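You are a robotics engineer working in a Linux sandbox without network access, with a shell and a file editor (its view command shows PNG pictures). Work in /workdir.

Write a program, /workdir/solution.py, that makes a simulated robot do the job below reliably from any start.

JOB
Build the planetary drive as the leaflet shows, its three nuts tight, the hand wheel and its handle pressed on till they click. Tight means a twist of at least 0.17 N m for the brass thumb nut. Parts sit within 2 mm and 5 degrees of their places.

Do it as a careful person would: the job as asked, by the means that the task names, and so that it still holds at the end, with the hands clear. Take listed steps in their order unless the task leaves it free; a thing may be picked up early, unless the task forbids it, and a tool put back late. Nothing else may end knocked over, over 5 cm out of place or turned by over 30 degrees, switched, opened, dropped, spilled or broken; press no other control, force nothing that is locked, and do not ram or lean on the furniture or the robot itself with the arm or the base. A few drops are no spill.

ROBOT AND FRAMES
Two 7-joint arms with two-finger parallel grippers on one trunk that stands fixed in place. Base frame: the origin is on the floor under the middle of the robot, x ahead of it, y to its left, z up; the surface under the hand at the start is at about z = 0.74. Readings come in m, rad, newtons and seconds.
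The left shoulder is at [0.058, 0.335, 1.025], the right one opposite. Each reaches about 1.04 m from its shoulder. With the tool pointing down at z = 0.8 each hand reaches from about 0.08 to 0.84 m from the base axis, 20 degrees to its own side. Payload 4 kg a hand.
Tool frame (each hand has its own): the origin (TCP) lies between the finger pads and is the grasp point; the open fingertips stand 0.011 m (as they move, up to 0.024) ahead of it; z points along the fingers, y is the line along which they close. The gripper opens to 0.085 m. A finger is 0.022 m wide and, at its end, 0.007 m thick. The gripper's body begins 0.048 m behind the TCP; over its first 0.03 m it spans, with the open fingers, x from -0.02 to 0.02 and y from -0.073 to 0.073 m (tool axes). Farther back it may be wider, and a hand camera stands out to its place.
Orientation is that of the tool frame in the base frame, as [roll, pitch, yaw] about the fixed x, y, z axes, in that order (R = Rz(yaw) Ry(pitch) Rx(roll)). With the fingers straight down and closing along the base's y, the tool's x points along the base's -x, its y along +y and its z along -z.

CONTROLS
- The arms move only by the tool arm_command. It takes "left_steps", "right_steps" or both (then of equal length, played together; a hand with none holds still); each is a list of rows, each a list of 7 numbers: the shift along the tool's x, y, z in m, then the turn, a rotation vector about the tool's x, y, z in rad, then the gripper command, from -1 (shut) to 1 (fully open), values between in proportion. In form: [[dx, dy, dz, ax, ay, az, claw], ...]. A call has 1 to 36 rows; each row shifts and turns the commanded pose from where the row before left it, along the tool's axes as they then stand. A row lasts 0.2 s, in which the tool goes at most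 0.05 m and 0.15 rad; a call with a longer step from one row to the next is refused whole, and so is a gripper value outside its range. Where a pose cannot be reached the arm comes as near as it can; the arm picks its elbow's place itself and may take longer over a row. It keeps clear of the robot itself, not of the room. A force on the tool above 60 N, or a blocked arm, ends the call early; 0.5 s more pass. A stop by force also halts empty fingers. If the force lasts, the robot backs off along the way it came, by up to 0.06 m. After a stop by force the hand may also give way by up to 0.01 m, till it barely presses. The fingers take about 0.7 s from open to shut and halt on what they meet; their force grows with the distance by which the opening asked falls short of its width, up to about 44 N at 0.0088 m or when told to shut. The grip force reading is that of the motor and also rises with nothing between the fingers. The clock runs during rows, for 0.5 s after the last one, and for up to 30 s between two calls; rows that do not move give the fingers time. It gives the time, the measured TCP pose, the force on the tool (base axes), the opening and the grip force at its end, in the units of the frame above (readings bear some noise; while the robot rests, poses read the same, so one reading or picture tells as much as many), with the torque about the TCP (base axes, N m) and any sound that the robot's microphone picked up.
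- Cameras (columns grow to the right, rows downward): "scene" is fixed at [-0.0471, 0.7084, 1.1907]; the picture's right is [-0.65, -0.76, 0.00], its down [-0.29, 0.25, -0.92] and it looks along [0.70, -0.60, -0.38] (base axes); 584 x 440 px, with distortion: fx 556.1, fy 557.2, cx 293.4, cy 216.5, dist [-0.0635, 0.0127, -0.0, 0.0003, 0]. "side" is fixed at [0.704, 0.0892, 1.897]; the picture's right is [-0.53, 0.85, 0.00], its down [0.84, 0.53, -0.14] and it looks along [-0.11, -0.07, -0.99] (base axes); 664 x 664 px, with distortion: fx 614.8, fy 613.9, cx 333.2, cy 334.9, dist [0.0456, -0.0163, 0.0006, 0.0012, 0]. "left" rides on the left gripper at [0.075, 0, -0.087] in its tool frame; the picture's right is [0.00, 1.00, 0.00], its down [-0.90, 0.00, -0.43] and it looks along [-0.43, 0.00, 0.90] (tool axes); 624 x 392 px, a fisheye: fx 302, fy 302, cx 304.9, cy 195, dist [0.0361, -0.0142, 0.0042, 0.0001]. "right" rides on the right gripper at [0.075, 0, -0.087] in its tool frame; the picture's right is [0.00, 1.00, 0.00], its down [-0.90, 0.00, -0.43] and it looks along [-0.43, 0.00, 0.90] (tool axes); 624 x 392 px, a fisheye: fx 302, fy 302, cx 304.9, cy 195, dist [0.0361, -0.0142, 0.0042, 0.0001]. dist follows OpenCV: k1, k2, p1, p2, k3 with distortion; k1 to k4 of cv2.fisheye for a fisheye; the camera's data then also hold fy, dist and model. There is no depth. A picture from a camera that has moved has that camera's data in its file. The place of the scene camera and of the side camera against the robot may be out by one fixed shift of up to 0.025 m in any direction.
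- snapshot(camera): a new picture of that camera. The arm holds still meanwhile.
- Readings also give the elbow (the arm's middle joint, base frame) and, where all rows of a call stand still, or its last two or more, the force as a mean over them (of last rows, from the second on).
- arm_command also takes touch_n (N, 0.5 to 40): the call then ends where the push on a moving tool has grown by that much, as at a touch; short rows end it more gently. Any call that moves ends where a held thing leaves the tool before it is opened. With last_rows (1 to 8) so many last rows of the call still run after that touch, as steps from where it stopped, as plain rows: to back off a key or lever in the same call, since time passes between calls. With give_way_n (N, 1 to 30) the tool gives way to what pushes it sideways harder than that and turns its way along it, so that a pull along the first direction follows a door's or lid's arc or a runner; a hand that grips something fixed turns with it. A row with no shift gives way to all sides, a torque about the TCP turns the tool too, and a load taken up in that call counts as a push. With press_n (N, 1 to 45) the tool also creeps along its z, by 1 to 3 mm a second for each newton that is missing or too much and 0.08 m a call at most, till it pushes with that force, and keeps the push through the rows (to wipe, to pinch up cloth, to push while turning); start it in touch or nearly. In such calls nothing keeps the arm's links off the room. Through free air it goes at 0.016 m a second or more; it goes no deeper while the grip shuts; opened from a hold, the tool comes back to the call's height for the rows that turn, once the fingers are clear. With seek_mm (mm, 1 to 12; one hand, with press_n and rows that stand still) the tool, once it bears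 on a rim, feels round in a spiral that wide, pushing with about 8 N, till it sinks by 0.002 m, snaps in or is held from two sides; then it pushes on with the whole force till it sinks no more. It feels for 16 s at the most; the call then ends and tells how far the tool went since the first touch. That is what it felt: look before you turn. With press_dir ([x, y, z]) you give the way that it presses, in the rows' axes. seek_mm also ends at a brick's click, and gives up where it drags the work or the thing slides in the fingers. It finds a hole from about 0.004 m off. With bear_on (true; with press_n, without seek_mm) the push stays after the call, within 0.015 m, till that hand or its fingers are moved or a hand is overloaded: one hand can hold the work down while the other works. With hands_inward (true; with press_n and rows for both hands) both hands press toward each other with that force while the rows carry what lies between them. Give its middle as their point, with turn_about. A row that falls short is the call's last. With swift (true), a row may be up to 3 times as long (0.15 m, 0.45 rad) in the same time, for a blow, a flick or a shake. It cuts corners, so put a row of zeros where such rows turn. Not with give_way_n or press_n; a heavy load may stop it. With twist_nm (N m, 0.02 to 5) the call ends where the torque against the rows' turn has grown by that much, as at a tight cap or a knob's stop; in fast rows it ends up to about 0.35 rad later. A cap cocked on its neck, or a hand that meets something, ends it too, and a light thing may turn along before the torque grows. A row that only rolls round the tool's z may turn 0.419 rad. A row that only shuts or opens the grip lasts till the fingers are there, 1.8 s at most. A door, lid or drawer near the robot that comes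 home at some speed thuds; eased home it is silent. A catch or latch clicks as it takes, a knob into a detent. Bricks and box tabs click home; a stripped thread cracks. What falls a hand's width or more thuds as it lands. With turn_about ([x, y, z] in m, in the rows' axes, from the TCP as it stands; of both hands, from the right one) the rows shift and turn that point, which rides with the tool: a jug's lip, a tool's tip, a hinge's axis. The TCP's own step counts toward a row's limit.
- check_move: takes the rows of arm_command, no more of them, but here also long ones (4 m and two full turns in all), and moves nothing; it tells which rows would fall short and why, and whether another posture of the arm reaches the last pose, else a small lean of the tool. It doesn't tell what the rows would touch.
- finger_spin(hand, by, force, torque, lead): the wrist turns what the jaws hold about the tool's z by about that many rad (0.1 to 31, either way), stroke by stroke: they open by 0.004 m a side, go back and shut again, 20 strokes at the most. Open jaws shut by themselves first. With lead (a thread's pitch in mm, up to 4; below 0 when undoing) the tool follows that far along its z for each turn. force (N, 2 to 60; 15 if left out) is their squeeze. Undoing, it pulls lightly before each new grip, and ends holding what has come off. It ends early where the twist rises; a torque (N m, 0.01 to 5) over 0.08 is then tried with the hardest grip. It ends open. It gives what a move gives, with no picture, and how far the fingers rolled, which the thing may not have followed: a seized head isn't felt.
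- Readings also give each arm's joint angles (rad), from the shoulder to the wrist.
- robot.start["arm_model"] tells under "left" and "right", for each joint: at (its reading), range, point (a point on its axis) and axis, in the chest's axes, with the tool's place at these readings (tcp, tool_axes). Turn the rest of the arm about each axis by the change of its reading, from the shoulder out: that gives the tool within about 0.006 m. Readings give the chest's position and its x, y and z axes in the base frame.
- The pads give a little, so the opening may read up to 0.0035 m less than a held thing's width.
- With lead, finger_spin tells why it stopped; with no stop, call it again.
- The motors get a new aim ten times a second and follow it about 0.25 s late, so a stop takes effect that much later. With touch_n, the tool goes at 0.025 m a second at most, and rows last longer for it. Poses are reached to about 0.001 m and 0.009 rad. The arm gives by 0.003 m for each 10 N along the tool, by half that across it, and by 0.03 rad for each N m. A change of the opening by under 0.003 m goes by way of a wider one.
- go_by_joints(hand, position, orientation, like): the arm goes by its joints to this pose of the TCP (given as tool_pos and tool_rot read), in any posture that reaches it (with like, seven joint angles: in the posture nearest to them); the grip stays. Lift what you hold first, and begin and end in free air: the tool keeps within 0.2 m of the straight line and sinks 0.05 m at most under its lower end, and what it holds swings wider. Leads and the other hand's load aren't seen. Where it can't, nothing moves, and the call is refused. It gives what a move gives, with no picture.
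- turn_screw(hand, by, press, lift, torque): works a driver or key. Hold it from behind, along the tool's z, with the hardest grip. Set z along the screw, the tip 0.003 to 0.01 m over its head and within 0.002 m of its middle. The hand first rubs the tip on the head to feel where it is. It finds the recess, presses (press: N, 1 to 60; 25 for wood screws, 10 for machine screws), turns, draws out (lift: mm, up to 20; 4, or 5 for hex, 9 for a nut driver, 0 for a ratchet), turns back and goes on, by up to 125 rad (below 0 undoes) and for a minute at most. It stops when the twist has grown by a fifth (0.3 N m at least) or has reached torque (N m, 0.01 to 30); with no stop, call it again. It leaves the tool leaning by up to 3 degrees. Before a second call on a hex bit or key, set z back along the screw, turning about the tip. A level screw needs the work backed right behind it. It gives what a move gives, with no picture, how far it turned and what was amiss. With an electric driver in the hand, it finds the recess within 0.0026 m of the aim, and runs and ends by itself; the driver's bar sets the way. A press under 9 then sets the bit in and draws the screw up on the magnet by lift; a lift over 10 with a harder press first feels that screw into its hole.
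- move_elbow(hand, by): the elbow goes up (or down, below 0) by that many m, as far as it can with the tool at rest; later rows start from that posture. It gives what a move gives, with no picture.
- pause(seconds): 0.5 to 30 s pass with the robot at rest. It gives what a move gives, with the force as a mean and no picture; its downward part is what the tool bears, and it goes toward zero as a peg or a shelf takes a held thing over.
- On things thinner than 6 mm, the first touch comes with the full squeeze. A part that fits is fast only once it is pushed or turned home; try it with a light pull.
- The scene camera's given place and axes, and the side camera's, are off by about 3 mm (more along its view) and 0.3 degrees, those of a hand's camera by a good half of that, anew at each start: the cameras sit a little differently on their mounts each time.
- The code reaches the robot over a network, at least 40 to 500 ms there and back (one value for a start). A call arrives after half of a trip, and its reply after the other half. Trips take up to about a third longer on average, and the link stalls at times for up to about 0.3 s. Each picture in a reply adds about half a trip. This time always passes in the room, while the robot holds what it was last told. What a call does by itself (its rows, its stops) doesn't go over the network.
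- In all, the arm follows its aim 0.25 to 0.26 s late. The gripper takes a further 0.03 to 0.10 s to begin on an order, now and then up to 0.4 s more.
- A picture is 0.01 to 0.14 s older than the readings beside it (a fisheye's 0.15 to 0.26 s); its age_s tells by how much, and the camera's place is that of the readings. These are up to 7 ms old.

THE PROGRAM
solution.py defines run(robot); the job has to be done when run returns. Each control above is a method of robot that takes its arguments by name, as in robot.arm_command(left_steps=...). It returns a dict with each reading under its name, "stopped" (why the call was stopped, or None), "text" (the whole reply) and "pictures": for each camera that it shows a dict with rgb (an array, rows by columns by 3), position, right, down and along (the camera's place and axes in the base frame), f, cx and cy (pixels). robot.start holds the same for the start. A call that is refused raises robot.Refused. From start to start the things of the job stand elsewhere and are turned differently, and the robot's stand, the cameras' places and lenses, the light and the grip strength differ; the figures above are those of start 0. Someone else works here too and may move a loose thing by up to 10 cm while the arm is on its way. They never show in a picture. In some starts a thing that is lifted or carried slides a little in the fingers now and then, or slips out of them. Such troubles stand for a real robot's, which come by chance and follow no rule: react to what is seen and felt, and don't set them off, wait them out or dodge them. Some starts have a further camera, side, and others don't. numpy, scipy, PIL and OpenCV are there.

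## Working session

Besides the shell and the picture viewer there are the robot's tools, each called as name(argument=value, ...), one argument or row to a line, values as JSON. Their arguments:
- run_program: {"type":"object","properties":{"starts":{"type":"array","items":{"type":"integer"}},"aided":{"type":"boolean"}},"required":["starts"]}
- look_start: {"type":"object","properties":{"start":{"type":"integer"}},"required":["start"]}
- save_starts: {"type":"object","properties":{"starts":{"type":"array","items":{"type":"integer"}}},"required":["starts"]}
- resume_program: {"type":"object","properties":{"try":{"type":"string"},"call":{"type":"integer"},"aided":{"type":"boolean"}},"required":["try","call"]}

Start 0 reads:
time: 0.0
left_tool_pos: [0.4165, 0.1951, 1.0779]
left_tool_rot: [-3.141, 0.0, -3.141]
left_force: [-0.2, -0.4, 0.3]
left_ft_torque: [0.0, -0.01, -0.02]
left_grip_width: 0.0855
left_grip_force: 0.1
left_joint angles: [-0.464, 0.353, -1.148, 1.543, 0.323, 1.456, 2.443]
left_elbow: [0.1803, 0.4001, 1.4211]
right_tool_pos: [0.4892, -0.2365, 1.0678]
right_tool_rot: [-3.142, 0.0, 3.142]
right_force: [0.3, -0.4, -0.8]
right_ft_torque: [-0.02, -0.02, -0.01]
right_grip_width: 0.0851
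right_grip_force: 0.1
right_joint angles: [-0.459, 0.525, -1.129, 1.389, 0.471, 1.515, 2.503]
right_elbow: [0.2436, -0.4274, 1.3916]
chest position: [-0.0, -0.0002, 1.0248]
chest axes: [[1.0, 0.0004, 0.0], [-0.0004, 1.0, 0.0], [0.0, 0.0, 1.0]]
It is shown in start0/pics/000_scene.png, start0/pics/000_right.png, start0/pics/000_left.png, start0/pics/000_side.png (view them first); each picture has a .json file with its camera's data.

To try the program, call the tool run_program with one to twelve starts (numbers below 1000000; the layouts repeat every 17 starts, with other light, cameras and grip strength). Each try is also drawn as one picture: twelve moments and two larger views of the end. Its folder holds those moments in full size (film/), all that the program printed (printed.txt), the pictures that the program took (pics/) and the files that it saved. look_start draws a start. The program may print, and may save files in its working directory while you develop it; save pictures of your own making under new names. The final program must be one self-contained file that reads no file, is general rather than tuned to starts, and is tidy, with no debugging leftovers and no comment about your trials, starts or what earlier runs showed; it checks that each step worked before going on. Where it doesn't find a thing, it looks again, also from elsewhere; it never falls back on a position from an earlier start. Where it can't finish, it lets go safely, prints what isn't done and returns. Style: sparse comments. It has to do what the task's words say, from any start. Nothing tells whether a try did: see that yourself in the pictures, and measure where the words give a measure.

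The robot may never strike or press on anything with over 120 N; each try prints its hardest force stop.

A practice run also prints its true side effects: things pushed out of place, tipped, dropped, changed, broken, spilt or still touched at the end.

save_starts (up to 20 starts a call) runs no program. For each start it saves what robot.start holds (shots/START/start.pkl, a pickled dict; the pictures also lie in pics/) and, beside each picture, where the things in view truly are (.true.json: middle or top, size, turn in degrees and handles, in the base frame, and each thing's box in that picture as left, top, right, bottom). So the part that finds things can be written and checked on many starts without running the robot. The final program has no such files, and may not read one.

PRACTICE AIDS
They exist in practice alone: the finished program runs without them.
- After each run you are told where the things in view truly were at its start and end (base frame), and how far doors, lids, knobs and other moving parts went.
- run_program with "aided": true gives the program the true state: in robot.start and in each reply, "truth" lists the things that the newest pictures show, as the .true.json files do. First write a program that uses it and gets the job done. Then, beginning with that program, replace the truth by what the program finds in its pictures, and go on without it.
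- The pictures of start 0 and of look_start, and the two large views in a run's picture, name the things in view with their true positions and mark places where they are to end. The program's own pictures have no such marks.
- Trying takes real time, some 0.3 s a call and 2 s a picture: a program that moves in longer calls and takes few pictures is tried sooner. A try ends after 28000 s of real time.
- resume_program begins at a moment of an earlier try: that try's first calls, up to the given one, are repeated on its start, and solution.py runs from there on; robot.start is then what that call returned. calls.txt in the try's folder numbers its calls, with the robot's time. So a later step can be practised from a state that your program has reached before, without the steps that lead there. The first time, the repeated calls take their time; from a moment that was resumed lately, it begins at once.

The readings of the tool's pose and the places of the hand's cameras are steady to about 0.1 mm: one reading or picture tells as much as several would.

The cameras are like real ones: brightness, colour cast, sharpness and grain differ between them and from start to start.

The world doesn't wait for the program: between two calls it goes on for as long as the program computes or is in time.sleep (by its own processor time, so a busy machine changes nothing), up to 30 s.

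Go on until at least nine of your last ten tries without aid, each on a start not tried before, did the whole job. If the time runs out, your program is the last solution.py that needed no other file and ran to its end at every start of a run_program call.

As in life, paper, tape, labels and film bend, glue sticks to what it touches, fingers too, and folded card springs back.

```bash
cd /workdir; ls -laR . | head -50; nproc; free -g; python3 -c "import cv2, numpy, scipy; print(cv2.__version__, numpy.__version__, scipy.__version__)"
```

```text
.:
total 16
drwxr-xr-x  4 agent agent 4096 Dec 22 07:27 .
drwxr-xr-x 22 root  root  4096 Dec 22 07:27 ..
drwxr-xr-x  2 agent agent 4096 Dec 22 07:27 pics
drwxr-xr-x  3 agent agent 4096 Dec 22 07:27 start0

./pics:
total 8
drwxr-xr-x 2 agent agent 4096 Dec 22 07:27 .
drwxr-xr-x 4 agent agent 4096 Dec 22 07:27 ..

./start0:
total 12
drwxr-xr-x 3 agent agent 4096 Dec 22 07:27 .
drwxr-xr-x 4 agent agent 4096 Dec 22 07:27 ..
drwxr-xr-x 2 agent agent 4096 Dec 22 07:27 pics

./start0/pics:
total 1604
drwxr-xr-x 2 agent agent   4096 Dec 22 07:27 .
drwxr-xr-x 3 agent agent   4096 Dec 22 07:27 ..
-rw-r--r-- 1 agent agent    271 Jan  1  1970 000_left.json
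-rw-r--r-- 1 agent agent 320784 Jan  1  1970 000_left.png
-rw-r--r-- 1 agent agent    274 Jan  1  1970 000_right.json
-rw-r--r-- 1 agent agent 330719 Jan  1  1970 000_right.png
-rw-r--r-- 1 agent agent    275 Jan  1  1970 000_scene.json
-rw-r--r-- 1 agent agent 362540 Jan  1  1970 000_scene.png
-rw-r--r-- 1 agent agent    272 Jan  1  1970 000_side.json
-rw-r--r-- 1 agent agent 597897 Jan  1  1970 000_side.png
2
               total        used        free      shared  buff/cache   available
Mem:               3           0           3           0           0           3
Swap:              0           0           0
4.12.0 2.3.5 1.16.1
```

View /workdir/start0/pics/000_scene.png

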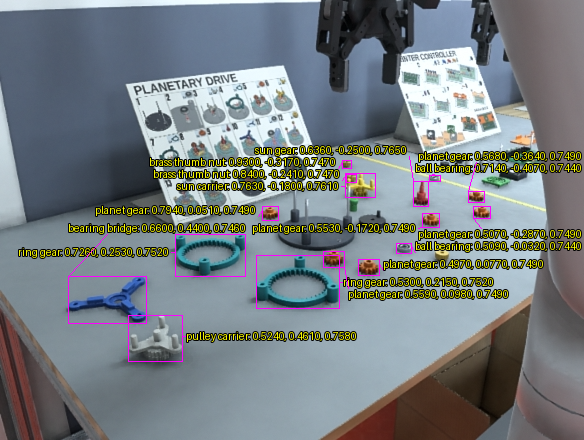

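View /workdir/start0/pics/000_right.png

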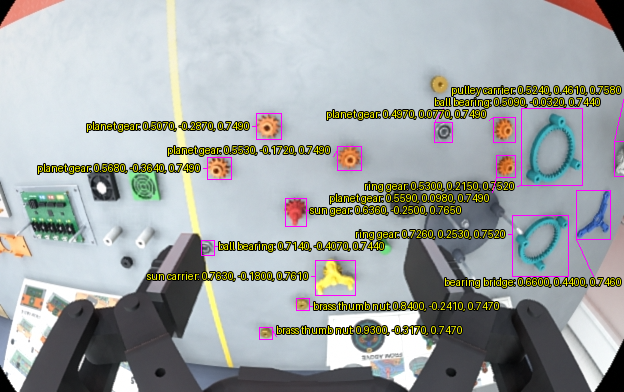

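View /workdir/start0/pics/000_left.png

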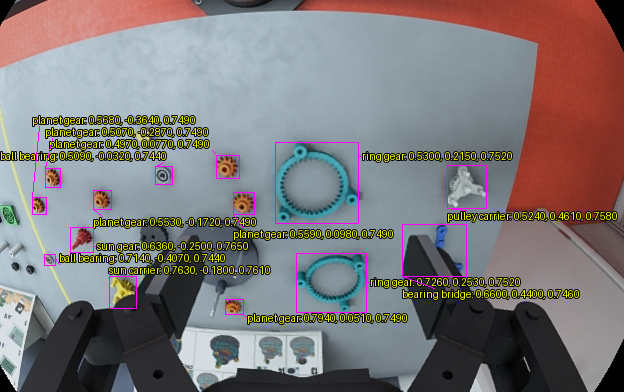

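View /workdir/start0/pics/000_side.png

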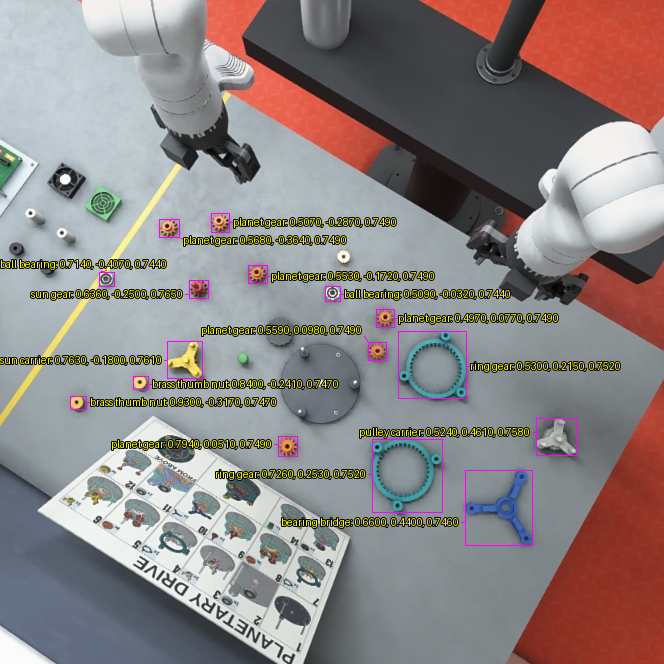

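save_starts(
  starts=[0,1,2,3,4,5,6,7,8,9,10,11,12,13,14,15,16],
)

```text
shots/0: start.pkl, pics/000_scene.true.json, pics/000_right.true.json, pics/000_left.true.json, pics/000_side.true.json
shots/1: start.pkl, pics/000_scene.true.json, pics/000_right.true.json, pics/000_left.true.json, pics/000_side.true.json
shots/2: start.pkl, pics/000_scene.true.json, pics/000_right.true.json, pics/000_left.true.json, pics/000_side.true.json
shots/3: start.pkl, pics/000_scene.true.json, pics/000_right.true.json, pics/000_left.true.json, pics/000_side.true.json
shots/4: start.pkl, pics/000_scene.true.json, pics/000_right.true.json, pics/000_left.true.json, pics/000_side.true.json
shots/5: start.pkl, pics/000_scene.true.json, pics/000_right.true.json, pics/000_left.true.json, pics/000_side.true.json
shots/6: start.pkl, pics/000_scene.true.json, pics/000_right.true.json, pics/000_left.true.json, pics/000_side.true.json
shots/7: start.pkl, pics/000_scene.true.json, pics/000_right.true.json, pics/000_left.true.json, pics/000_side.true.json
shots/8: start.pkl, pics/000_scene.true.json, pics/000_right.true.json, pics/000_left.true.json, pics/000_side.true.json
shots/9: start.pkl, pics/000_scene.true.json, pics/000_right.true.json, pics/000_left.true.json, pics/000_side.true.json
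shots/10: start.pkl, pics/000_scene.true.json, pics/000_right.true.json, pics/000_left.true.json, pics/000_side.true.json
shots/11: start.pkl, pics/000_scene.true.json, pics/000_right.true.json, pics/000_left.true.json, pics/000_side.true.json
shots/12: start.pkl, pics/000_scene.true.json, pics/000_right.true.json, pics/000_left.true.json, pics/000_side.true.json
shots/13: start.pkl, pics/000_scene.true.json, pics/000_right.true.json, pics/000_left.true.json, pics/000_side.true.json
shots/14: start.pkl, pics/000_scene.true.json, pics/000_right.true.json, pics/000_left.true.json, pics/000_side.true.json
shots/15: start.pkl, pics/000_scene.true.json, pics/000_right.true.json, pics/000_left.true.json, pics/000_side.true.json
shots/16: start.pkl, pics/000_scene.true.json, pics/000_right.true.json, pics/000_left.true.json, pics/000_side.true.json
```

```bash
cd /workdir; cat start0/pics/*.json; echo; ls -R shots | head -40; pip list 2>/dev/null | head -60
```

```text
{"position": [0.3407, 0.1957, 1.1655], "right": [-0.0002, 1.0, -0.0006], "down": [0.903, 0.0004, 0.4295], "along": [0.4295, -0.0005, -0.903], "f": 302.0, "cx": 304.9, "cy": 195.0, "fy": 302.0, "dist": [0.0361, -0.0142, 0.0042, 0.0001], "model": "fisheye", "age_s": 0.213}{"position": [0.4138, -0.2367, 1.1549], "right": [0.0003, 1.0, -0.0003], "down": [0.9026, -0.0002, 0.4304], "along": [0.4304, -0.0004, -0.9026], "f": 302.0, "cx": 304.9, "cy": 195.0, "fy": 302.0, "dist": [0.0361, -0.0142, 0.0042, 0.0001], "model": "fisheye", "age_s": 0.179}{"position": [-0.0471, 0.7084, 1.1907], "right": [-0.6532, -0.7572, 0.0], "down": [-0.2896, 0.2498, -0.924], "along": [0.6996, -0.6035, -0.3825], "f": 556.1, "cx": 293.4, "cy": 216.5, "fy": 557.2, "dist": [-0.0635, 0.0127, -0.0, 0.0003, 0], "model": "radial", "age_s": 0.028}{"position":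 [0.704, 0.0892, 1.897], "right": [-0.5329, 0.8462, 0.0], "down": [0.8384, 0.528, -0.1352], "along": [-0.1144, -0.072, -0.9908], "f": 614.8, "cx": 333.2, "cy": 334.9, "fy": 613.9, "dist": [0.0456, -0.0163, 0.0006, 0.0012, 0], "model": "radial", "age_s": 0.027}
shots:
0
1
10
11
12
13
14
15
16
2
3
4
5
6
7
8
9

shots/0:
pics
start.pkl

shots/0/pics:
000_left.json
000_left.png
000_left.true.json
000_right.json
000_right.png
000_right.true.json
000_scene.json
000_scene.png
000_scene.true.json
000_side.json
000_side.png
000_side.true.json

shots/1:
pics
start.pkl
```

```bash
cd /workdir; cat shots/0/pics/000_side.true.json; echo; python3 -c "
import pickle
s=pickle.load(open('shots/0/start.pkl','rb'))
for k,v in s.items():
    if k=='pictures':
        for c,p in v.items(): print(c,{a:(b if a!='rgb' else b.shape) for a,b in p.items()})
    else: print(k,':',v)
"; ls shots/*/pics | grep -c side.png; which gcc g++ cc; python3 -V; python3 -c "import numba" ; python3 -c "import torch"; python3 -c "import matplotlib"; python3 -c "import sklearn"
```

```text
{"time_s": 0.0, "things": [{"name": "ball bearing", "centre": [0.509, -0.032, 0.744], "size": [0.026, 0.026, 0.008], "yaw": 148.0, "tilt": 0, "foot_top_z": [0.74, 0.748], "box": [325, 286, 340, 301]}, {"name": "ball bearing", "centre": [0.714, -0.407, 0.744], "size": [0.026, 0.026, 0.008], "yaw": -123.0, "tilt": 0, "foot_top_z": [0.74, 0.748], "box": [99, 272, 114, 286]}, {"name": "pulley carrier", "centre": [0.524, 0.461, 0.758], "size": [0.068, 0.061, 0.036], "yaw": 170.0, "tilt": 0, "foot_top_z": [0.74, 0.776], "box": [536, 418, 576, 455]}, {"name": "sun carrier", "centre": [0.763, -0.18, 0.761], "size": [0.068, 0.061, 0.042], "yaw": 162.0, "tilt": 0, "foot_top_z": [0.74, 0.782], "box": [167, 341, 202, 378]}, {"name": "ring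 gear", "centre": [0.53, 0.215, 0.752], "size": [0.125, 0.125, 0.025], "yaw": -14.0, "tilt": 0, "foot_top_z": [0.74, 0.765], "box": [398, 331, 466, 398]}, {"name": "planet gear", "centre": [0.553, -0.172, 0.749], "size": [0.034, 0.034, 0.018], "yaw": 59.0, "tilt": 0, "foot_top_z": [0.74, 0.758], "box": [248, 265, 267, 283]}, {"name": "planet gear", "centre": [0.497, 0.077, 0.749], "size": [0.034, 0.034, 0.018], "yaw": 150.0, "tilt": 0, "foot_top_z": [0.74, 0.758], "box": [376, 309, 394, 327]}, {"name": "planet gear", "centre": [0.507, -0.287, 0.749], "size": [0.034, 0.034, 0.018], "yaw": 26.0, "tilt": 0, "foot_top_z": [0.74, 0.758], "box": [211, 213, 229, 232]}, {"name": "ring gear", "centre": [0.726, 0.253, 0.752], "size": [0.125, 0.125, 0.025], "yaw": -69.0, "tilt": 0, "foot_top_z": [0.74, 0.765], "box": [372, 439, 442, 512]}, {"name": "planet gear", "centre": [0.559, 0.098, 0.749], "size": [0.034, 0.034, 0.018], "yaw": -92.0, "tilt": 0, "foot_top_z": [0.74, 0.758], "box": [368, 342, 386, 360]}, {"name": "planet gear", "centre": [0.794, 0.051, 0.749], "size": [0.034, 0.034, 0.018], "yaw": 85.0, "tilt": 0, "foot_top_z": [0.74, 0.758], "box": [278, 436, 297, 456]}, {"name": "planet gear", "centre": [0.568, -0.364, 0.749], "size": [0.034, 0.034, 0.018], "yaw": -60.0, "tilt": 0, "foot_top_z": [0.74, 0.758], "box": [159, 219, 179, 237]}, {"name": "sun gear", "centre": [0.636, -0.25, 0.765], "size": [0.034, 0.034, 0.051], "yaw": -54.0, "tilt": 0, "foot_top_z": [0.74, 0.791], "box": [189, 280, 208, 298]}, {"name": "bearing bridge", "centre": [0.66, 0.44, 0.746], "size": [0.127, 0.113, 0.013], "yaw": 94.0, "tilt": 0, "foot_top_z": [0.74, 0.753], "box": [465, 470, 532, 545]}, {"name": "brass thumb nut", "centre": [0.93, -0.317, 0.747], "size": [0.024, 0.024, 0.015], "yaw": 84.0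, "tilt": 0, "foot_top_z": [0.74, 0.755], "box": [70, 396, 86, 409]}, {"name": "brass thumb nut", "centre": [0.84, -0.241, 0.747], "size": [0.024, 0.024, 0.015], "yaw": -47.0, "tilt": 0, "foot_top_z": [0.74, 0.755], "box": [133, 376, 148, 389]}]}
stopped : None
text : time: 0.0
left_tool_pos: [0.4165, 0.1951, 1.0779]
left_tool_rot: [-3.141, 0.0, -3.141]
left_force: [-0.2, -0.4, 0.3]
left_ft_torque: [0.0, -0.01, -0.02]
left_grip_width: 0.0855
left_grip_force: 0.1
left_joint angles: [-0.464, 0.353, -1.148, 1.543, 0.323, 1.456, 2.443]
left_elbow: [0.1803, 0.4001, 1.4211]
right_tool_pos: [0.4892, -0.2365, 1.0678]
right_tool_rot: [-3.142, 0.0, 3.142]
right_force: [0.3, -0.4, -0.8]
right_ft_torque: [-0.02, -0.02, -0.01]
right_grip_width: 0.0851
right_grip_force: 0.1
right_joint angles: [-0.459, 0.525, -1.129, 1.389, 0.471, 1.515, 2.503]
right_elbow: [0.2436, -0.4274, 1.3916]
chest position: [-0.0, -0.0002, 1.0248]
chest axes: [[1.0, 0.0004, 0.0], [-0.0004, 1.0, 0.0], [0.0, 0.0, 1.0]]
time : 0.0
left_tool_pos : [0.4165, 0.1951, 1.0779]
left_tool_rot : [-3.141, 0.0, -3.141]
left_force : [-0.2, -0.4, 0.3]
left_ft_torque : [0.0, -0.01, -0.02]
left_grip_width : 0.0855
left_grip_force : 0.1
left_joint angles : [-0.464, 0.353, -1.148, 1.543, 0.323, 1.456, 2.443]
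left_elbow : [0.1803, 0.4001, 1.4211]
right_tool_pos : [0.4892, -0.2365, 1.0678]
right_tool_rot : [-3.142, 0.0, 3.142]
right_force : [0.3, -0.4, -0.8]
right_ft_torque : [-0.02, -0.02, -0.01]
right_grip_width : 0.0851
right_grip_force : 0.1
right_joint angles : [-0.459, 0.525, -1.129, 1.389, 0.471, 1.515, 2.503]
right_elbow : [0.2436, -0.4274, 1.3916]
chest position : [-0.0, -0.0002, 1.0248]
chest axes : [[1.0, 0.0004, 0.0], [-0.0004, 1.0, 0.0], [0.0, 0.0, 1.0]]
scene {'position': array([-0.0471,  0.7084,  1.1907]), 'right': array([-0.6532, -0.7572,  0.    ]), 'down': array([-0.2896,  0.2498, -0.924 ]), 'along': array([ 0.6996, -0.6035, -0.3825]), 'f': 556.1, 'cx': 293.4, 'cy': 216.5, 'fy': 557.2, 'dist': array([-0.0635,  0.0127, -0.    ,  0.0003,  0.    ]), 'model': 'radial', 'age_s': 0.028, 'rgb': (440, 584, 3)}
right {'position': array([ 0.4138, -0.2367,  1.1549]), 'right': array([ 3.e-04,  1.e+00, -3.e-04]), 'down': array([ 9.026e-01, -2.000e-04,  4.304e-01]), 'along': array([ 4.304e-01, -4.000e-04, -9.026e-01]), 'f': 302.0, 'cx': 304.9, 'cy': 195.0, 'fy': 302.0, 'dist': array([ 0.0361, -0.0142,  0.0042,  0.0001]), 'model': 'fisheye', 'age_s': 0.179, 'rgb': (392, 624, 3)}
left {'position': array([0.3407, 0.1957, 1.1655]), 'right': array([-2.e-04,  1.e+00, -6.e-04]), 'down': array([9.030e-01, 4.000e-04, 4.295e-01]), 'along': array([ 4.295e-01, -5.000e-04, -9.030e-01]), 'f': 302.0, 'cx': 304.9, 'cy': 195.0, 'fy': 302.0, 'dist': array([ 0.0361, -0.0142,  0.0042,  0.0001]), 'model': 'fisheye', 'age_s': 0.213, 'rgb': (392, 624, 3)}
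side {'position': array([0.704 , 0.0892, 1.897 ]), 'right': array([-0.5329,  0.8462,  0.    ]), 'down': array([ 0.8384,  0.528 , -0.1352]), 'along': array([-0.1144, -0.072 , -0.9908]), 'f': 614.8, 'cx': 333.2, 'cy': 334.9, 'fy': 613.9, 'dist': array([ 0.0456, -0.0163,  0.0006,  0.0012,  0.    ]), 'model': 'radial', 'age_s': 0.027, 'rgb': (664, 664, 3)}
arm_model : {'left': {'at': [-0.46391, 0.35291, -1.1479, 1.5427, 0.32306, 1.45508, 2.44294], 'range': [[-3.05433, 3.05433], [-2.19911, 2.19911], [-3.05433, 3.05433], [0.03491, 2.53073], [-3.05433, 3.05433], [-2.04204, 2.04204], [-3.05433, 3.05433]], 'point': [[0.06, 0.33, -0.1284], [0.0576, 0.3348, 0.0], [0.1198, 0.373, 0.1974], [0.1811, 0.4008, 0.3968], [0.336, 0.2629, 0.3748], [0.4164, 0.1951, 0.3626], [0.4163, 0.195, 0.1951]], 'axis': [[0.0, 0.0, -1.0], [-0.4474, 0.8943, 0.0], [0.3091, 0.1546, 0.9384], [0.5817, 0.7499, -0.3152], [0.7608, -0.6386, -0.1154], [0.6429, 0.7659, 0.0001], [0.0001, 0.0001, -1.0]], 'slides': [False, False, False, False, False, False, False], 'tcp': [0.4164, 0.195, 0.0531], 'tool_axes': [[-1.0, -0.0003, -0.0001], [-0.0003, 1.0, 0.0001], [0.0001, 0.0001, -1.0]]}, 'right': {'at': [-0.45885, 0.52482, -1.12853, 1.38981, 0.47072, 1.5146, 2.50228], 'range': [[-3.05433, 3.05433], [-2.19911, 2.19911], [-3.05433, 3.05433], [0.03491, 2.53073], [-3.05433, 3.05433], [-2.04204, 2.04204], [-3.05433, 3.05433]], 'point': [[0.06, -0.33, -0.1284], [0.0576, -0.3348, 0.0], [0.1493, -0.3872, 0.1821], [0.2405, -0.4292, 0.367], [0.4043, -0.3004, 0.3584], [0.4891, -0.2372, 0.3526], [0.4891, -0.2369, 0.1851]], 'axis': [[0.0, 0.0, 1.0], [0.4429, 0.8966, 0.0], [-0.4492, 0.2219, -0.8655], [-0.5117, 0.7302, 0.4528], [-0.8013, -0.5957, 0.0552], [-0.5966, 0.8025, 0.0], [-0.0008, -0.0005, 1.0]], 'slides': [False, False, False,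 False, False, False, False], 'tcp': [0.4892, -0.2369, 0.0431], 'tool_axes': [[-1.0, 0.0, -0.0008], [0.0, 1.0, 0.0005], [0.0008, 0.0005, -1.0]]}}
17
Python 3.13.15which: no gcc in (/usr/local/sbin:/usr/local/bin:/usr/sbin:/usr/bin:/sbin:/bin)
which: no g++ in (/usr/local/sbin:/usr/local/bin:/usr/sbin:/usr/bin:/sbin:/bin)
which: no cc in (/usr/local/sbin:/usr/local/bin:/usr/sbin:/usr/bin:/sbin:/bin)
Traceback (most recent call last):
  File "<string>", line 1, in <module>
    import numba
ModuleNotFoundError: No module named 'numba'
Traceback (most recent call last):
  File "<string>", line 1, in <module>
    import torch
ModuleNotFoundError: No module named 'torch'
Traceback (most recent call last):
  File "<string>", line 1, in <module>
    import matplotlib
ModuleNotFoundError: No module named 'matplotlib'
Traceback (most recent call last):
  File "<string>", line 1, in <module>
    import sklearn
ModuleNotFoundError: No module named 'sklearn'
```

```bash
cd /workdir; python3 -c "
import json,glob
for s in range(17):
    seen={}
    for f in glob.glob(f'shots/{s}/pics/*.true.json'):
        for t in json.load(open(f))['things']:
            seen[(t['name'],tuple(t['centre']))]=t
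    print('START',s)
    for k,t in sorted(seen.items()):
        extra={a:b for a,b in t.items() if a not in('name','centre','size','yaw','tilt','foot_top_z','box')}
        if s<3 or t['name'] not in ('planet gear',): print('  ',t['name'],t['centre'],t['size'] if s<3 else '',t['yaw'],t['tilt'],t['foot_top_z'] if s<3 else '',extra or '')
" | head -150
python3 -c "
from PIL import Image
ims=[Image.open(f'/workdir/shots/{s}/pics/000_side.png') for s in range(17)]
print([i.size for i in ims])
for k in range(3):
    W=Image.new('RGB',(1992,1328))
    for j,i in enumerate(ims[k*6:k*6+6]): W.paste(i.resize((664,664)),(664*(j%3),664*(j//3)))
    W.save(f'/tmp/side{k}.png')
"
```

```text
START 0
   ball bearing [0.509, -0.032, 0.744] [0.026, 0.026, 0.008] 148.0 0 [0.74, 0.748] 
   ball bearing [0.714, -0.407, 0.744] [0.026, 0.026, 0.008] -123.0 0 [0.74, 0.748] 
   bearing bridge [0.66, 0.44, 0.746] [0.127, 0.113, 0.013] 94.0 0 [0.74, 0.753] 
   brass thumb nut [0.84, -0.241, 0.747] [0.024, 0.024, 0.015] -47.0 0 [0.74, 0.755] 
   brass thumb nut [0.93, -0.317, 0.747] [0.024, 0.024, 0.015] 84.0 0 [0.74, 0.755] 
   planet gear [0.497, 0.077, 0.749] [0.034, 0.034, 0.018] 150.0 0 [0.74, 0.758] 
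   planet gear [0.507, -0.287, 0.749] [0.034, 0.034, 0.018] 26.0 0 [0.74, 0.758] 
   planet gear [0.553, -0.172, 0.749] [0.034, 0.034, 0.018] 59.0 0 [0.74, 0.758] 
   planet gear [0.559, 0.098, 0.749] [0.034, 0.034, 0.018] -92.0 0 [0.74, 0.758] 
   planet gear [0.568, -0.364, 0.749] [0.034, 0.034, 0.018] -60.0 0 [0.74, 0.758] 
   planet gear [0.794, 0.051, 0.749] [0.034, 0.034, 0.018] 85.0 0 [0.74, 0.758] 
   pulley carrier [0.524, 0.461, 0.758] [0.068, 0.061, 0.036] 170.0 0 [0.74, 0.776] 
   ring gear [0.53, 0.215, 0.752] [0.125, 0.125, 0.025] -14.0 0 [0.74, 0.765] 
   ring gear [0.726, 0.253, 0.752] [0.125, 0.125, 0.025] -69.0 0 [0.74, 0.765] 
   sun carrier [0.763, -0.18, 0.761] [0.068, 0.061, 0.042] 162.0 0 [0.74, 0.782] 
   sun gear [0.636, -0.25, 0.765] [0.034, 0.034, 0.051] -54.0 0 [0.74, 0.791] 
START 1
   ball bearing [0.309, -0.272, 0.744] [0.026, 0.026, 0.008] -156.0 0 [0.74, 0.748] 
   ball bearing [0.734, -0.114, 0.744] [0.026, 0.026, 0.008] -53.0 0 [0.74, 0.748] 
   bearing bridge [0.816, 0.367, 0.746] [0.127, 0.113, 0.013] -72.0 0 [0.74, 0.753] 
   brass thumb nut [0.375, -0.273, 0.747] [0.024, 0.024, 0.015] 55.0 0 [0.74, 0.755] 
   brass thumb nut [0.917, -0.311, 0.747] [0.024, 0.024, 0.015] 64.0 0 [0.74, 0.755] 
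   planet gear [0.48, -0.019, 0.749] [0.034, 0.034, 0.018] 116.0 0 [0.74, 0.758] 
   planet gear [0.503, -0.163, 0.749] [0.034, 0.034, 0.018] 71.0 0 [0.74, 0.758] 
   planet gear [0.569, -0.217, 0.749] [0.034, 0.034, 0.018] -111.0 0 [0.74, 0.758] 
   planet gear [0.706, -0.393, 0.749] [0.034, 0.034, 0.018] 117.0 0 [0.74, 0.758] 
   planet gear [0.797, -0.073, 0.749] [0.034, 0.034, 0.018] 168.0 0 [0.74, 0.758] 
   planet gear [0.8, -0.314, 0.749] [0.034, 0.034, 0.018] -35.0 0 [0.74, 0.758] 
   pulley carrier [0.513, 0.395, 0.758] [0.068, 0.061, 0.036] 99.0 0 [0.74, 0.776] 
   ring gear [0.516, 0.198, 0.752] [0.125, 0.125, 0.025] 117.0 0 [0.74, 0.765] 
   ring gear [0.729, 0.186, 0.752] [0.125, 0.125, 0.025] -102.0 0 [0.74, 0.765] 
   sun carrier [0.714, 0.002, 0.761] [0.068, 0.061, 0.042] -137.0 0 [0.74, 0.782] 
   sun gear [0.679, -0.144, 0.765] [0.034, 0.034, 0.051] 158.0 0 [0.74, 0.791] 
START 2
   ball bearing [0.589, -0.197, 0.744] [0.026, 0.026, 0.008] 8.0 0 [0.74, 0.748] 
   ball bearing [0.733, -0.199, 0.744] [0.026, 0.026, 0.008] -12.0 0 [0.74, 0.748] 
   bearing bridge [0.768, 0.426, 0.746] [0.127, 0.113, 0.013] -93.0 0 [0.74, 0.753] 
   brass thumb nut [0.496, -0.097, 0.747] [0.024, 0.024, 0.015] 145.0 0 [0.74, 0.755] 
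   brass thumb nut [0.929, -0.266, 0.747] [0.024, 0.024, 0.015] -153.0 0 [0.74, 0.755] 
   planet gear [0.538, -0.025, 0.749] [0.034, 0.034, 0.018] 86.0 0 [0.74, 0.758] 
   planet gear [0.633, -0.061, 0.749] [0.034, 0.034, 0.018] -55.0 0 [0.74, 0.758] 
   planet gear [0.645, -0.142, 0.749] [0.034, 0.034, 0.018] -173.0 0 [0.74, 0.758] 
   planet gear [0.762, 0.088, 0.749] [0.034, 0.034, 0.018] 151.0 0 [0.74, 0.758] 
   planet gear [0.807, -0.026, 0.749] [0.034, 0.034, 0.018] 60.0 0 [0.74, 0.758] 
   planet gear [0.822, 0.085, 0.749] [0.034, 0.034, 0.018] -78.0 0 [0.74, 0.758] 
   pulley carrier [0.625, 0.461, 0.758] [0.068, 0.061, 0.036] 67.0 0 [0.74, 0.776] 
   ring gear [0.501, 0.264, 0.752] [0.125, 0.125, 0.025] 156.0 0 [0.74, 0.765] 
   ring gear [0.735, 0.263, 0.752] [0.125, 0.125, 0.025] 74.0 0 [0.74, 0.765] 
   sun carrier [0.528, 0.057, 0.761] [0.068, 0.061, 0.042] -144.0 0 [0.74, 0.782] 
   sun gear [0.745, -0.124, 0.765] [0.034, 0.034, 0.051] 4.0 0 [0.74, 0.791] 
START 3
   ball bearing [0.488, -0.233, 0.744]  -73.0 0  
   ball bearing [0.691, -0.114, 0.744]  -151.0 0  
   bearing bridge [0.892, 0.294, 0.746]  -37.0 0  
   brass thumb nut [0.571, -0.319, 0.747]  46.0 0  
   brass thumb nut [0.706, -0.306, 0.747]  -36.0 0  
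   pulley carrier [0.469, 0.441, 0.758]  -80.0 0  
   ring gear [0.471, 0.241, 0.752]  171.0 0  
   ring gear [0.65, 0.177, 0.752]  -20.0 0  
   sun carrier [0.454, -0.147, 0.761]  131.0 0  
   sun gear [0.711, -0.188, 0.765]  -26.0 0  
START 4
   ball bearing [0.362, -0.08, 0.744]  -177.0 0  
   ball bearing [0.411, -0.202, 0.744]  69.0 0  
   bearing bridge [0.689, 0.461, 0.746]  -170.0 0  
   brass thumb nut [0.474, -0.357, 0.747]  169.0 0  
   brass thumb nut [0.673, -0.149, 0.747]  -166.0 0  
   pulley carrier [0.471, 0.373, 0.758]  141.0 0  
   ring gear [0.463, 0.222, 0.752]  -42.0 0  
   ring gear [0.669, 0.294, 0.752]  -95.0 0  
   sun carrier [0.682, -0.037, 0.761]  88.0 0  
   sun gear [0.587, -0.172, 0.765]  177.0 0  
START 5
   ball bearing [0.412, -0.041, 0.744]  -52.0 0  
   ball bearing [0.568, -0.121, 0.744]  -93.0 0  
   bearing bridge [0.574, 0.34, 0.746]  33.0 0  
   brass thumb nut [0.717, -0.307, 0.747]  78.0 0  
   brass thumb nut [0.792, -0.096, 0.747]  75.0 0  
   pulley carrier [0.407, 0.164, 0.758]  31.0 0  
   ring gear [0.727, 0.162, 0.752]  82.0 0  
   ring gear [0.757, 0.361, 0.752]  -1.0 0  
   sun carrier [0.423, -0.257, 0.761]  -152.0 0  
   sun gear [0.59, -0.314, 0.765]  14.0 0  
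START 6
   ball bearing [0.429, -0.006, 0.744]  -155.0 0  
   ball bearing [0.944, -0.108, 0.744]  54.0 0  
   bearing bridge [0.773, 0.504, 0.746]  -50.0 0  
   brass thumb nut [0.38, -0.085, 0.747]  89.0 0  
   brass thumb nut [0.785, 0.009, 0.747]  134.0 0  
   pulley carrier [0.433, 0.336, 0.758]  92.0 0  
   ring gear [0.384, 0.134, 0.752]  -74.0 0  
   ring gear [0.659, 0.286, 0.752]  82.0 0  
   sun carrier [0.706, -0.3, 0.761]  160.0 0  
   sun gear [0.742, -0.057, 0.765]  -51.0 0  
START 7
   ball bearing [0.586, -0.053, 0.744]  90.0 0  
   ball bearing [0.931, -0.174, 0.744]  14.0 0  
   bearing bridge [0.797, 0.449, 0.746]  159.0 0  
   brass thumb nut [0.72, 0.069, 0.747]  -115.0 0  
   brass thumb nut [0.74, 0.02, 0.747]  -170.0 0  
   pulley carrier [0.614, 0.471, 0.758]  -165.0 0  
   ring gear [0.529, 0.228, 0.752]  128.0 0  
   ring gear [0.701, 0.292, 0.752]  -91.0 0  
   sun carrier [0.482, 0.052, 0.761]  18.0 0  
   sun gear [0.549, -0.314, 0.765]  66.0 0  
START 8
   ball bearing [0.574, -0.069, 0.744]  -28.0 0  
   ball bearing [0.584, -0.332, 0.744]  16.0 0  
   bearing bridge [0.84, 0.52, 0.746]  -172.0 0  
   brass thumb nut [0.453, -0.118, 0.747]  -3.0 0  
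   brass thumb nut [0.564, 0.07, 0.747]  153.0 0  
   pulley carrier [0.61, 0.496, 0.758]  173.0 0  
   ring gear [0.586, 0.323, 0.752]  22.0 0  
   ring gear [0.771, 0.356, 0.752]  73.0 0  
   sun carrier [0.795, 0.051, 0.761]  167.0 0  
   sun gear [0.659, -0.284, 0.765]  158.0 0  
START 9
   ball bearing [0.604, -0.252, 0.744]  -77.0 0  
   ball bearing [0.769, -0.14, 0.744]  -74.0 0  
   bearing bridge [0.755, 0.493, 0.746]  -68.0 0  
   brass thumb nut [0.422, 0.065, 0.747]  -10.0 0  
   brass thumb nut [0.663, -0.167, 0.747]  4.0 0  
   pulley carrier [0.502, 0.489, 0.758]  -51.0 0  
   ring gear [0.419, 0.229, 0.752]  32.0 0  
   ring gear [0.691, 0.295, 0.752]  105.0 0  
   sun carrier [0.638, -0.061, 0.761]  -41.0 0  
   sun gear [0.516, -0.014, 0.765]  -86.0 0  
START 10
   ball bearing [0.522, -0.008, 0.744]  99.0 0  
   ball bearing [0.576, -0.297, 0.744]  95.0 0  
   bearing bridge [0.722, 0.466, 0.746]  -3.0 0  
   brass thumb nut [0.663, -0.181, 0.747]  144.0 0  
   brass thumb nut [0.737, -0.343, 0.747]  -1.0 0  
   pulley carrier [0.552, 0.234, 0.758]  75.0 0  
   ring gear [0.463, 0.407, 0.752]  -93.0 0  
   ring gear [0.73, 0.248, 0.752]  153.0 0  
   sun carrier [0.654, -0.096, 0.761]  1.0 0  
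   sun gear [0.606, -0.222, 0.765]  38.0 0  
START 11
   ball bearing [0.567, 0.016, 0.744]  -140.0 0  
   ball bearing [0.616, -0.226, 0.744]  104.0 0  
   bearing bridge [0.582, 0.489, 0.746]  175.0 0  
   brass thumb nut [0.521, -0.035, 0.747]  175.0 0  
   brass thumb nut [0.787, -0.207, 0.747]  45.0 0  
   pulley carrier [0.422, 0.418, 0.758]  163.0 0  
   ring gear [0.397, 0.12, 0.752]  20.0 0  
   ring gear [0.678, 0.29, 0.752]  161.0 0  
   sun carrier [0.77, -0.294, 0.761]  -103.0 0  
   sun gear [0.723, -0.169, 0.765]  -115.0 0  
[(664, 664), (664, 664), (664, 664), (664, 664), (664, 664), (664, 664), (664, 664), (664, 664), (664, 664), (664, 664), (664, 664), (664, 664), (664, 664), (664, 664), (664, 664), (664, 664), (664, 664)]
```

View /tmp/side0.png

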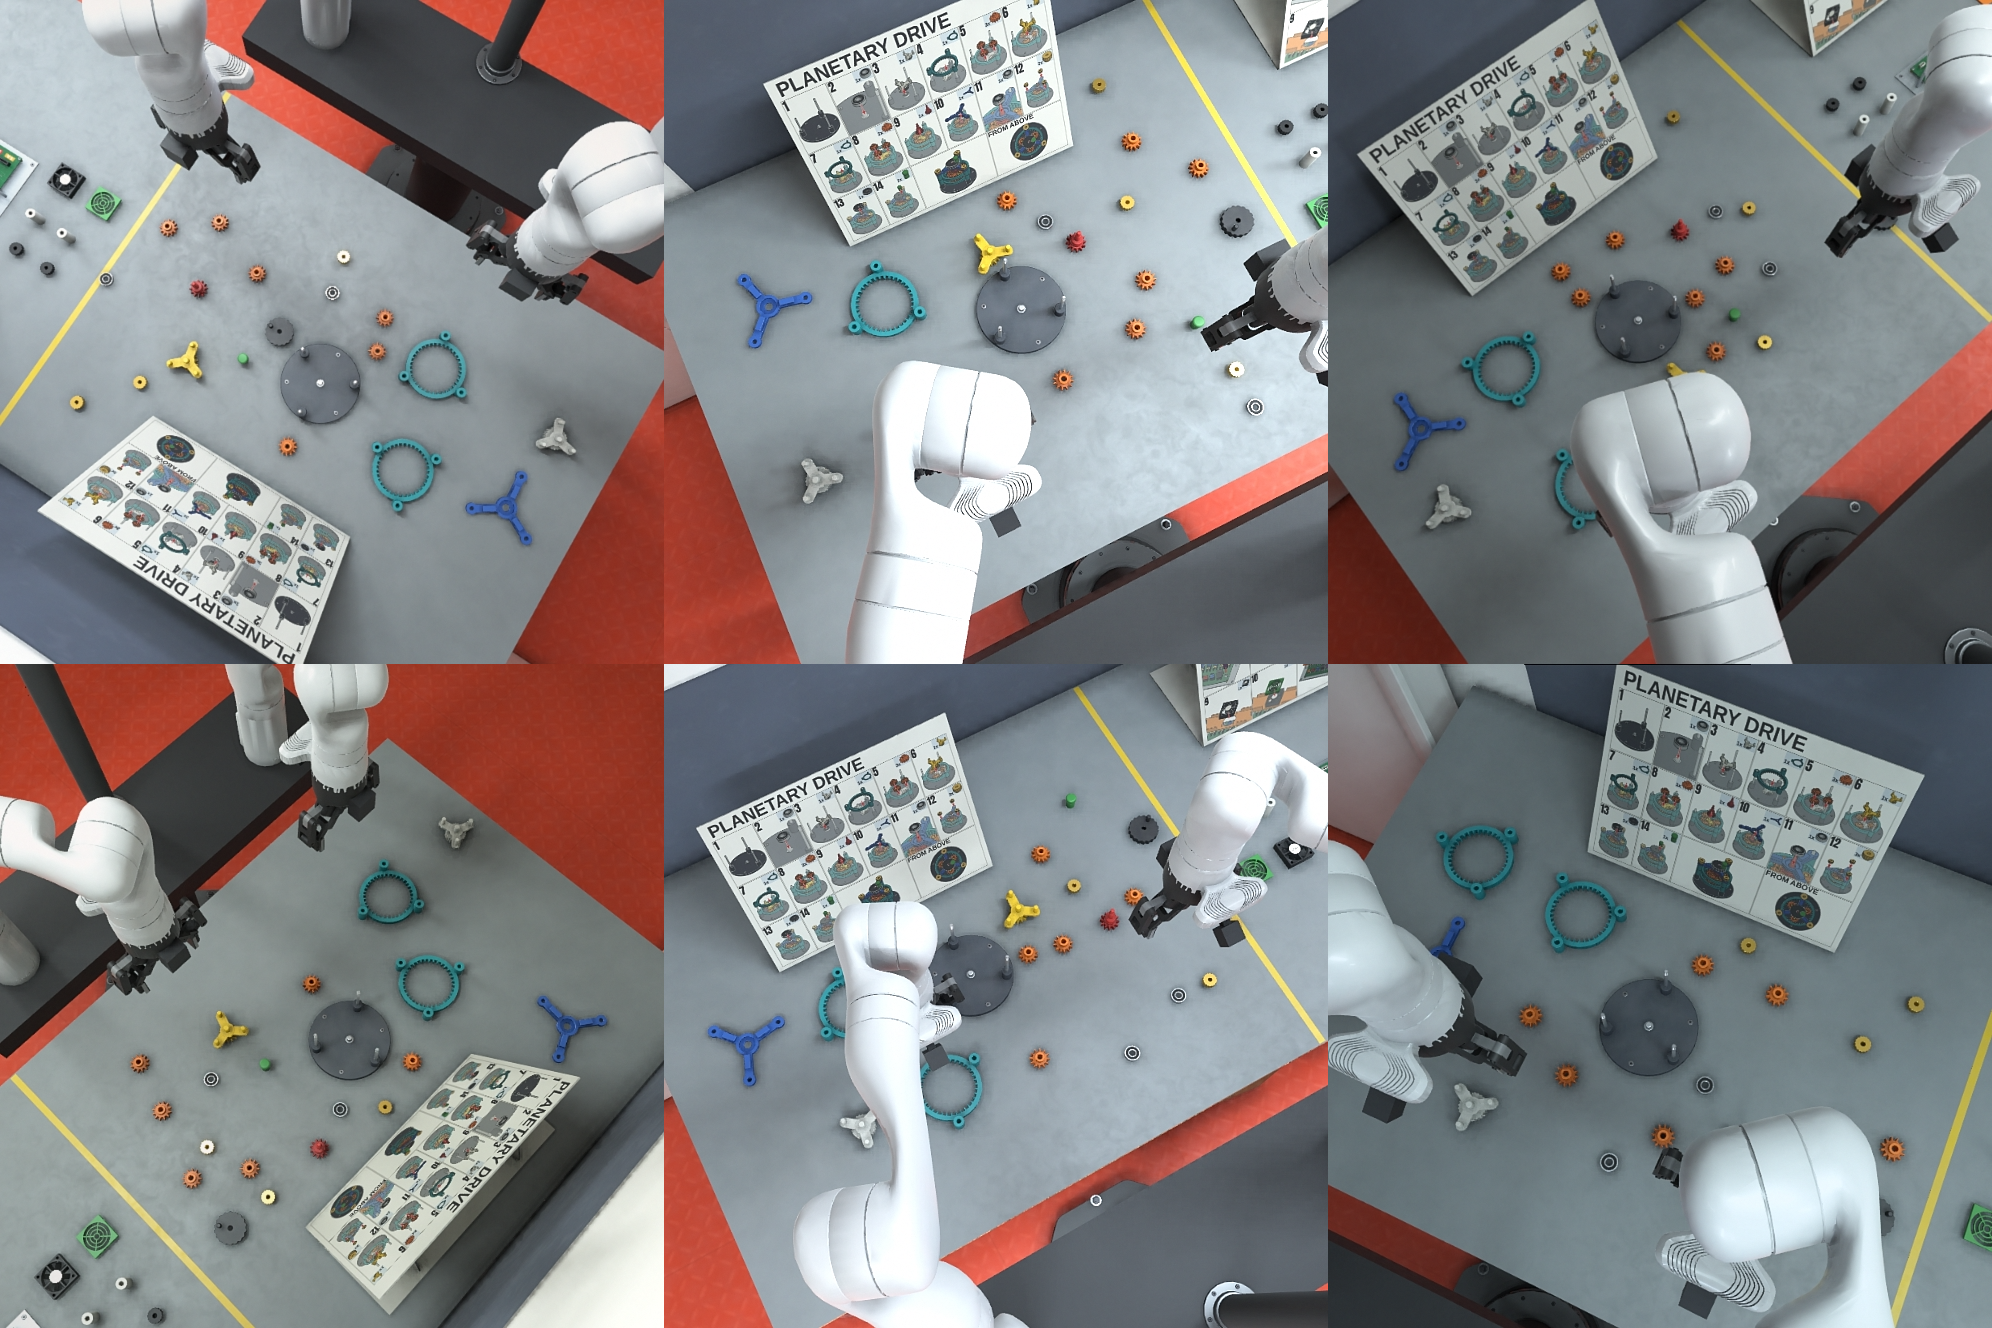

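```bash
mkdir -p /workdir/dev; cd /workdir; cat > dev/geo.py <<'EOF'
import numpy as np, cv2, json
from PIL import Image
def load(path):
    c=json.load(open(path.replace('.png','.json')))
    c={k:(np.array(v) if isinstance(v,list) else v) for k,v in c.items()}
    c['rgb']=np.array(Image.open(path).convert('RGB'))
    return c
def Rc(c): return np.array([c['right'],c['down'],c['along']])
def K(c): return np.array([[c['f'],0,c['cx']],[0,c.get('fy',c['f']),c['cy']],[0,0,1.]])
def rays(c,uv):
    uv=np.array(uv,float).reshape(-1,1,2)
    if c['model']=='fisheye': n=cv2.fisheye.undistortPoints(uv,K(c),np.array(c['dist'],float))
    else: n=cv2.undistortPoints(uv,K(c),np.array(c['dist'],float))
    n=n.reshape(-1,2); d=np.c_[n,np.ones(len(n))]@Rc(c)
    return d/np.linalg.norm(d,axis=1)[:,None]
def onz(c,uv,z):
    d=rays(c,uv); return c['position']+d*((z-c['position'][2])/d[:,2])[:,None]
def proj(c,P):
    P=np.array(P,float); sh=P.shape[:-1]
    q=(P.reshape(-1,3)-c['position'])@Rc(c).T
    if c['model']=='fisheye':
        r=np.hypot(q[:,0],q[:,1])+1e-12; t=np.arctan2(r,q[:,2]); k=c['dist']; t2=t*t
        s=t*(1+t2*(k[0]+t2*(k[1]+t2*(k[2]+t2*k[3]))))/r
        uv=np.c_[c['f']*s*q[:,0]+c['cx'],c['fy']*s*q[:,1]+c['cy']]
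    else:
        uv=cv2.projectPoints(q,np.zeros(3),np.zeros(3),K(c),np.array(c['dist'],float))[0].reshape(-1,2)
    return uv.reshape(sh+(2,))
def tri(obs):
    A=np.zeros((3,3));b=np.zeros(3)
    for c,uv in obs:
        d=rays(c,[uv])[0];M=np.eye(3)-np.outer(d,d);A+=M;b+=M@c['position']
    return np.linalg.solve(A,b)
def ortho(c,ctr,z,half,res):
    n=int(2*half/res); g=(np.arange(n)-(n-1)/2)*res
    X,Y=np.meshgrid(ctr[0]-g,ctr[1]-g,indexing='ij')
    uv=proj(c,np.stack([X,Y,np.full_like(X,z)],-1)).astype(np.float32)
    return cv2.remap(c['rgb'],uv[...,0],uv[...,1],cv2.INTER_CUBIC)
EOF
python3 -c "
import sys; sys.path.insert(0,'dev')
from geo import *
s=load('shots/0/pics/000_side.png'); c=load('shots/0/pics/000_scene.png')
print(onz(s,[(153,417),(349,538),(320,383),(279,331),(243,358),(343,256)],0.745))
print(tri([(s,(38,511)),(c,(284,66))]))
print(onz(s,[(230,95),(0,422),(664,368),(513,657)],0.74))
"
```

```text
[[ 0.87856719 -0.19496817  0.745     ]
 [ 0.86859622  0.22635772  0.745     ]
 [ 0.66109688  0.03304269  0.745     ]
 [ 0.6193392  -0.08530244  0.745     ]
 [ 0.69851089 -0.11466396  0.745     ]
 [ 0.43113336 -0.06033792  0.745     ]]
[ 1.0283361  -0.18951064  1.01110502]
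[[ 0.27124746 -0.42656003  0.74      ]
 [ 1.03495211 -0.42848502  0.74      ]
 [ 0.29499115  0.55896346  0.74      ]
 [ 0.88444799  0.57371279  0.74      ]]
```

```bash
cd /workdir; cat > dev/lib0.py <<'EOF'
import numpy as np, cv2, time
from scipy.spatial.transform import Rotation as Rot
DOWN=np.diag([-1.,1,-1])
def Rz(a): return Rot.from_rotvec([0,0,a]).as_matrix()
def Ry(a): return Rot.from_rotvec([0,a,0]).as_matrix()
def Rx(a): return Rot.from_rotvec([a,0,0]).as_matrix()
CAM=np.array([0.075,0,-0.087])
class Arm:
    def __init__(s,robot,side):
        s.r=robot; s.side=side; s.claw=1.0; s.take(robot.start)
    def take(s,o):
        s.o=o
        if s.side+'_tool_pos' in o:
            s.p=np.array(o[s.side+'_tool_pos']); s.R=Rot.from_euler('xyz',o[s.side+'_tool_rot']).as_matrix()
        return o
    def rows(s,p,R,step=0.045,turn=0.14,claw=None):
        rv=Rot.from_matrix(s.R.T@R).as_rotvec(); d=np.array(p)-s.p
        n=int(max(1,np.ceil(np.linalg.norm(d)/step),np.ceil(np.linalg.norm(rv)/turn)))
        out=[];Rk=s.R
        if claw is not None: s.claw=claw
        for k in range(n):
            out.append([*map(float,Rk.T@d/n),*map(float,rv/n),s.claw]); Rk=Rk@Rot.from_rotvec(rv/n).as_matrix()
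        return out
    def cmd(s,rows,**kw):
        for k in range(0,len(rows),36):
            o=s.take(s.r.arm_command(**{s.side+'_steps':rows[k:k+36]},**kw))
        return o
    def go(s,p,R,step=0.045,claw=None,**kw):
        o=s.cmd(s.rows(p,R,step,claw=claw),**kw)
        print(s.side,'go',np.round(p,4),'err',np.round((s.p-p)*1000,2),np.round(Rot.from_matrix(R.T@s.R).as_rotvec(),4),o['stopped'],o[s.side+'_joint angles'],list(o['pictures']),o['time'])
        return o
    def snap(s):
        return s.r.snapshot(camera=s.side)
EOF
cat dev/lib0.py > solution.py; cat >> solution.py <<'EOF'
def run(robot):
    L=Arm(robot,'left'); Rr=Arm(robot,'right')
    print([a for a in dir(robot) if not a.startswith('_')])
    o=Rr.go([0.35,-0.45,1.05],DOWN)
    print(o['text'])
    R=Ry(-np.radians(35))@DOWN
    n=np.array([-0.866,0,0.5]); up=np.array([0.5,0,0.866])
    for h in (0.215,0.14,0.07):
        for y in (0.165,0.065,-0.035,-0.135)[::(1 if h!=0.14 else -1)]:
            c=np.array([0.875,y,0.74])+up*(h+0.03)+n*0.155
            L.go(c-R@CAM,R,claw=1)
            o=L.snap()
    print(o['text'])
EOF
```

```text
(no output)
```

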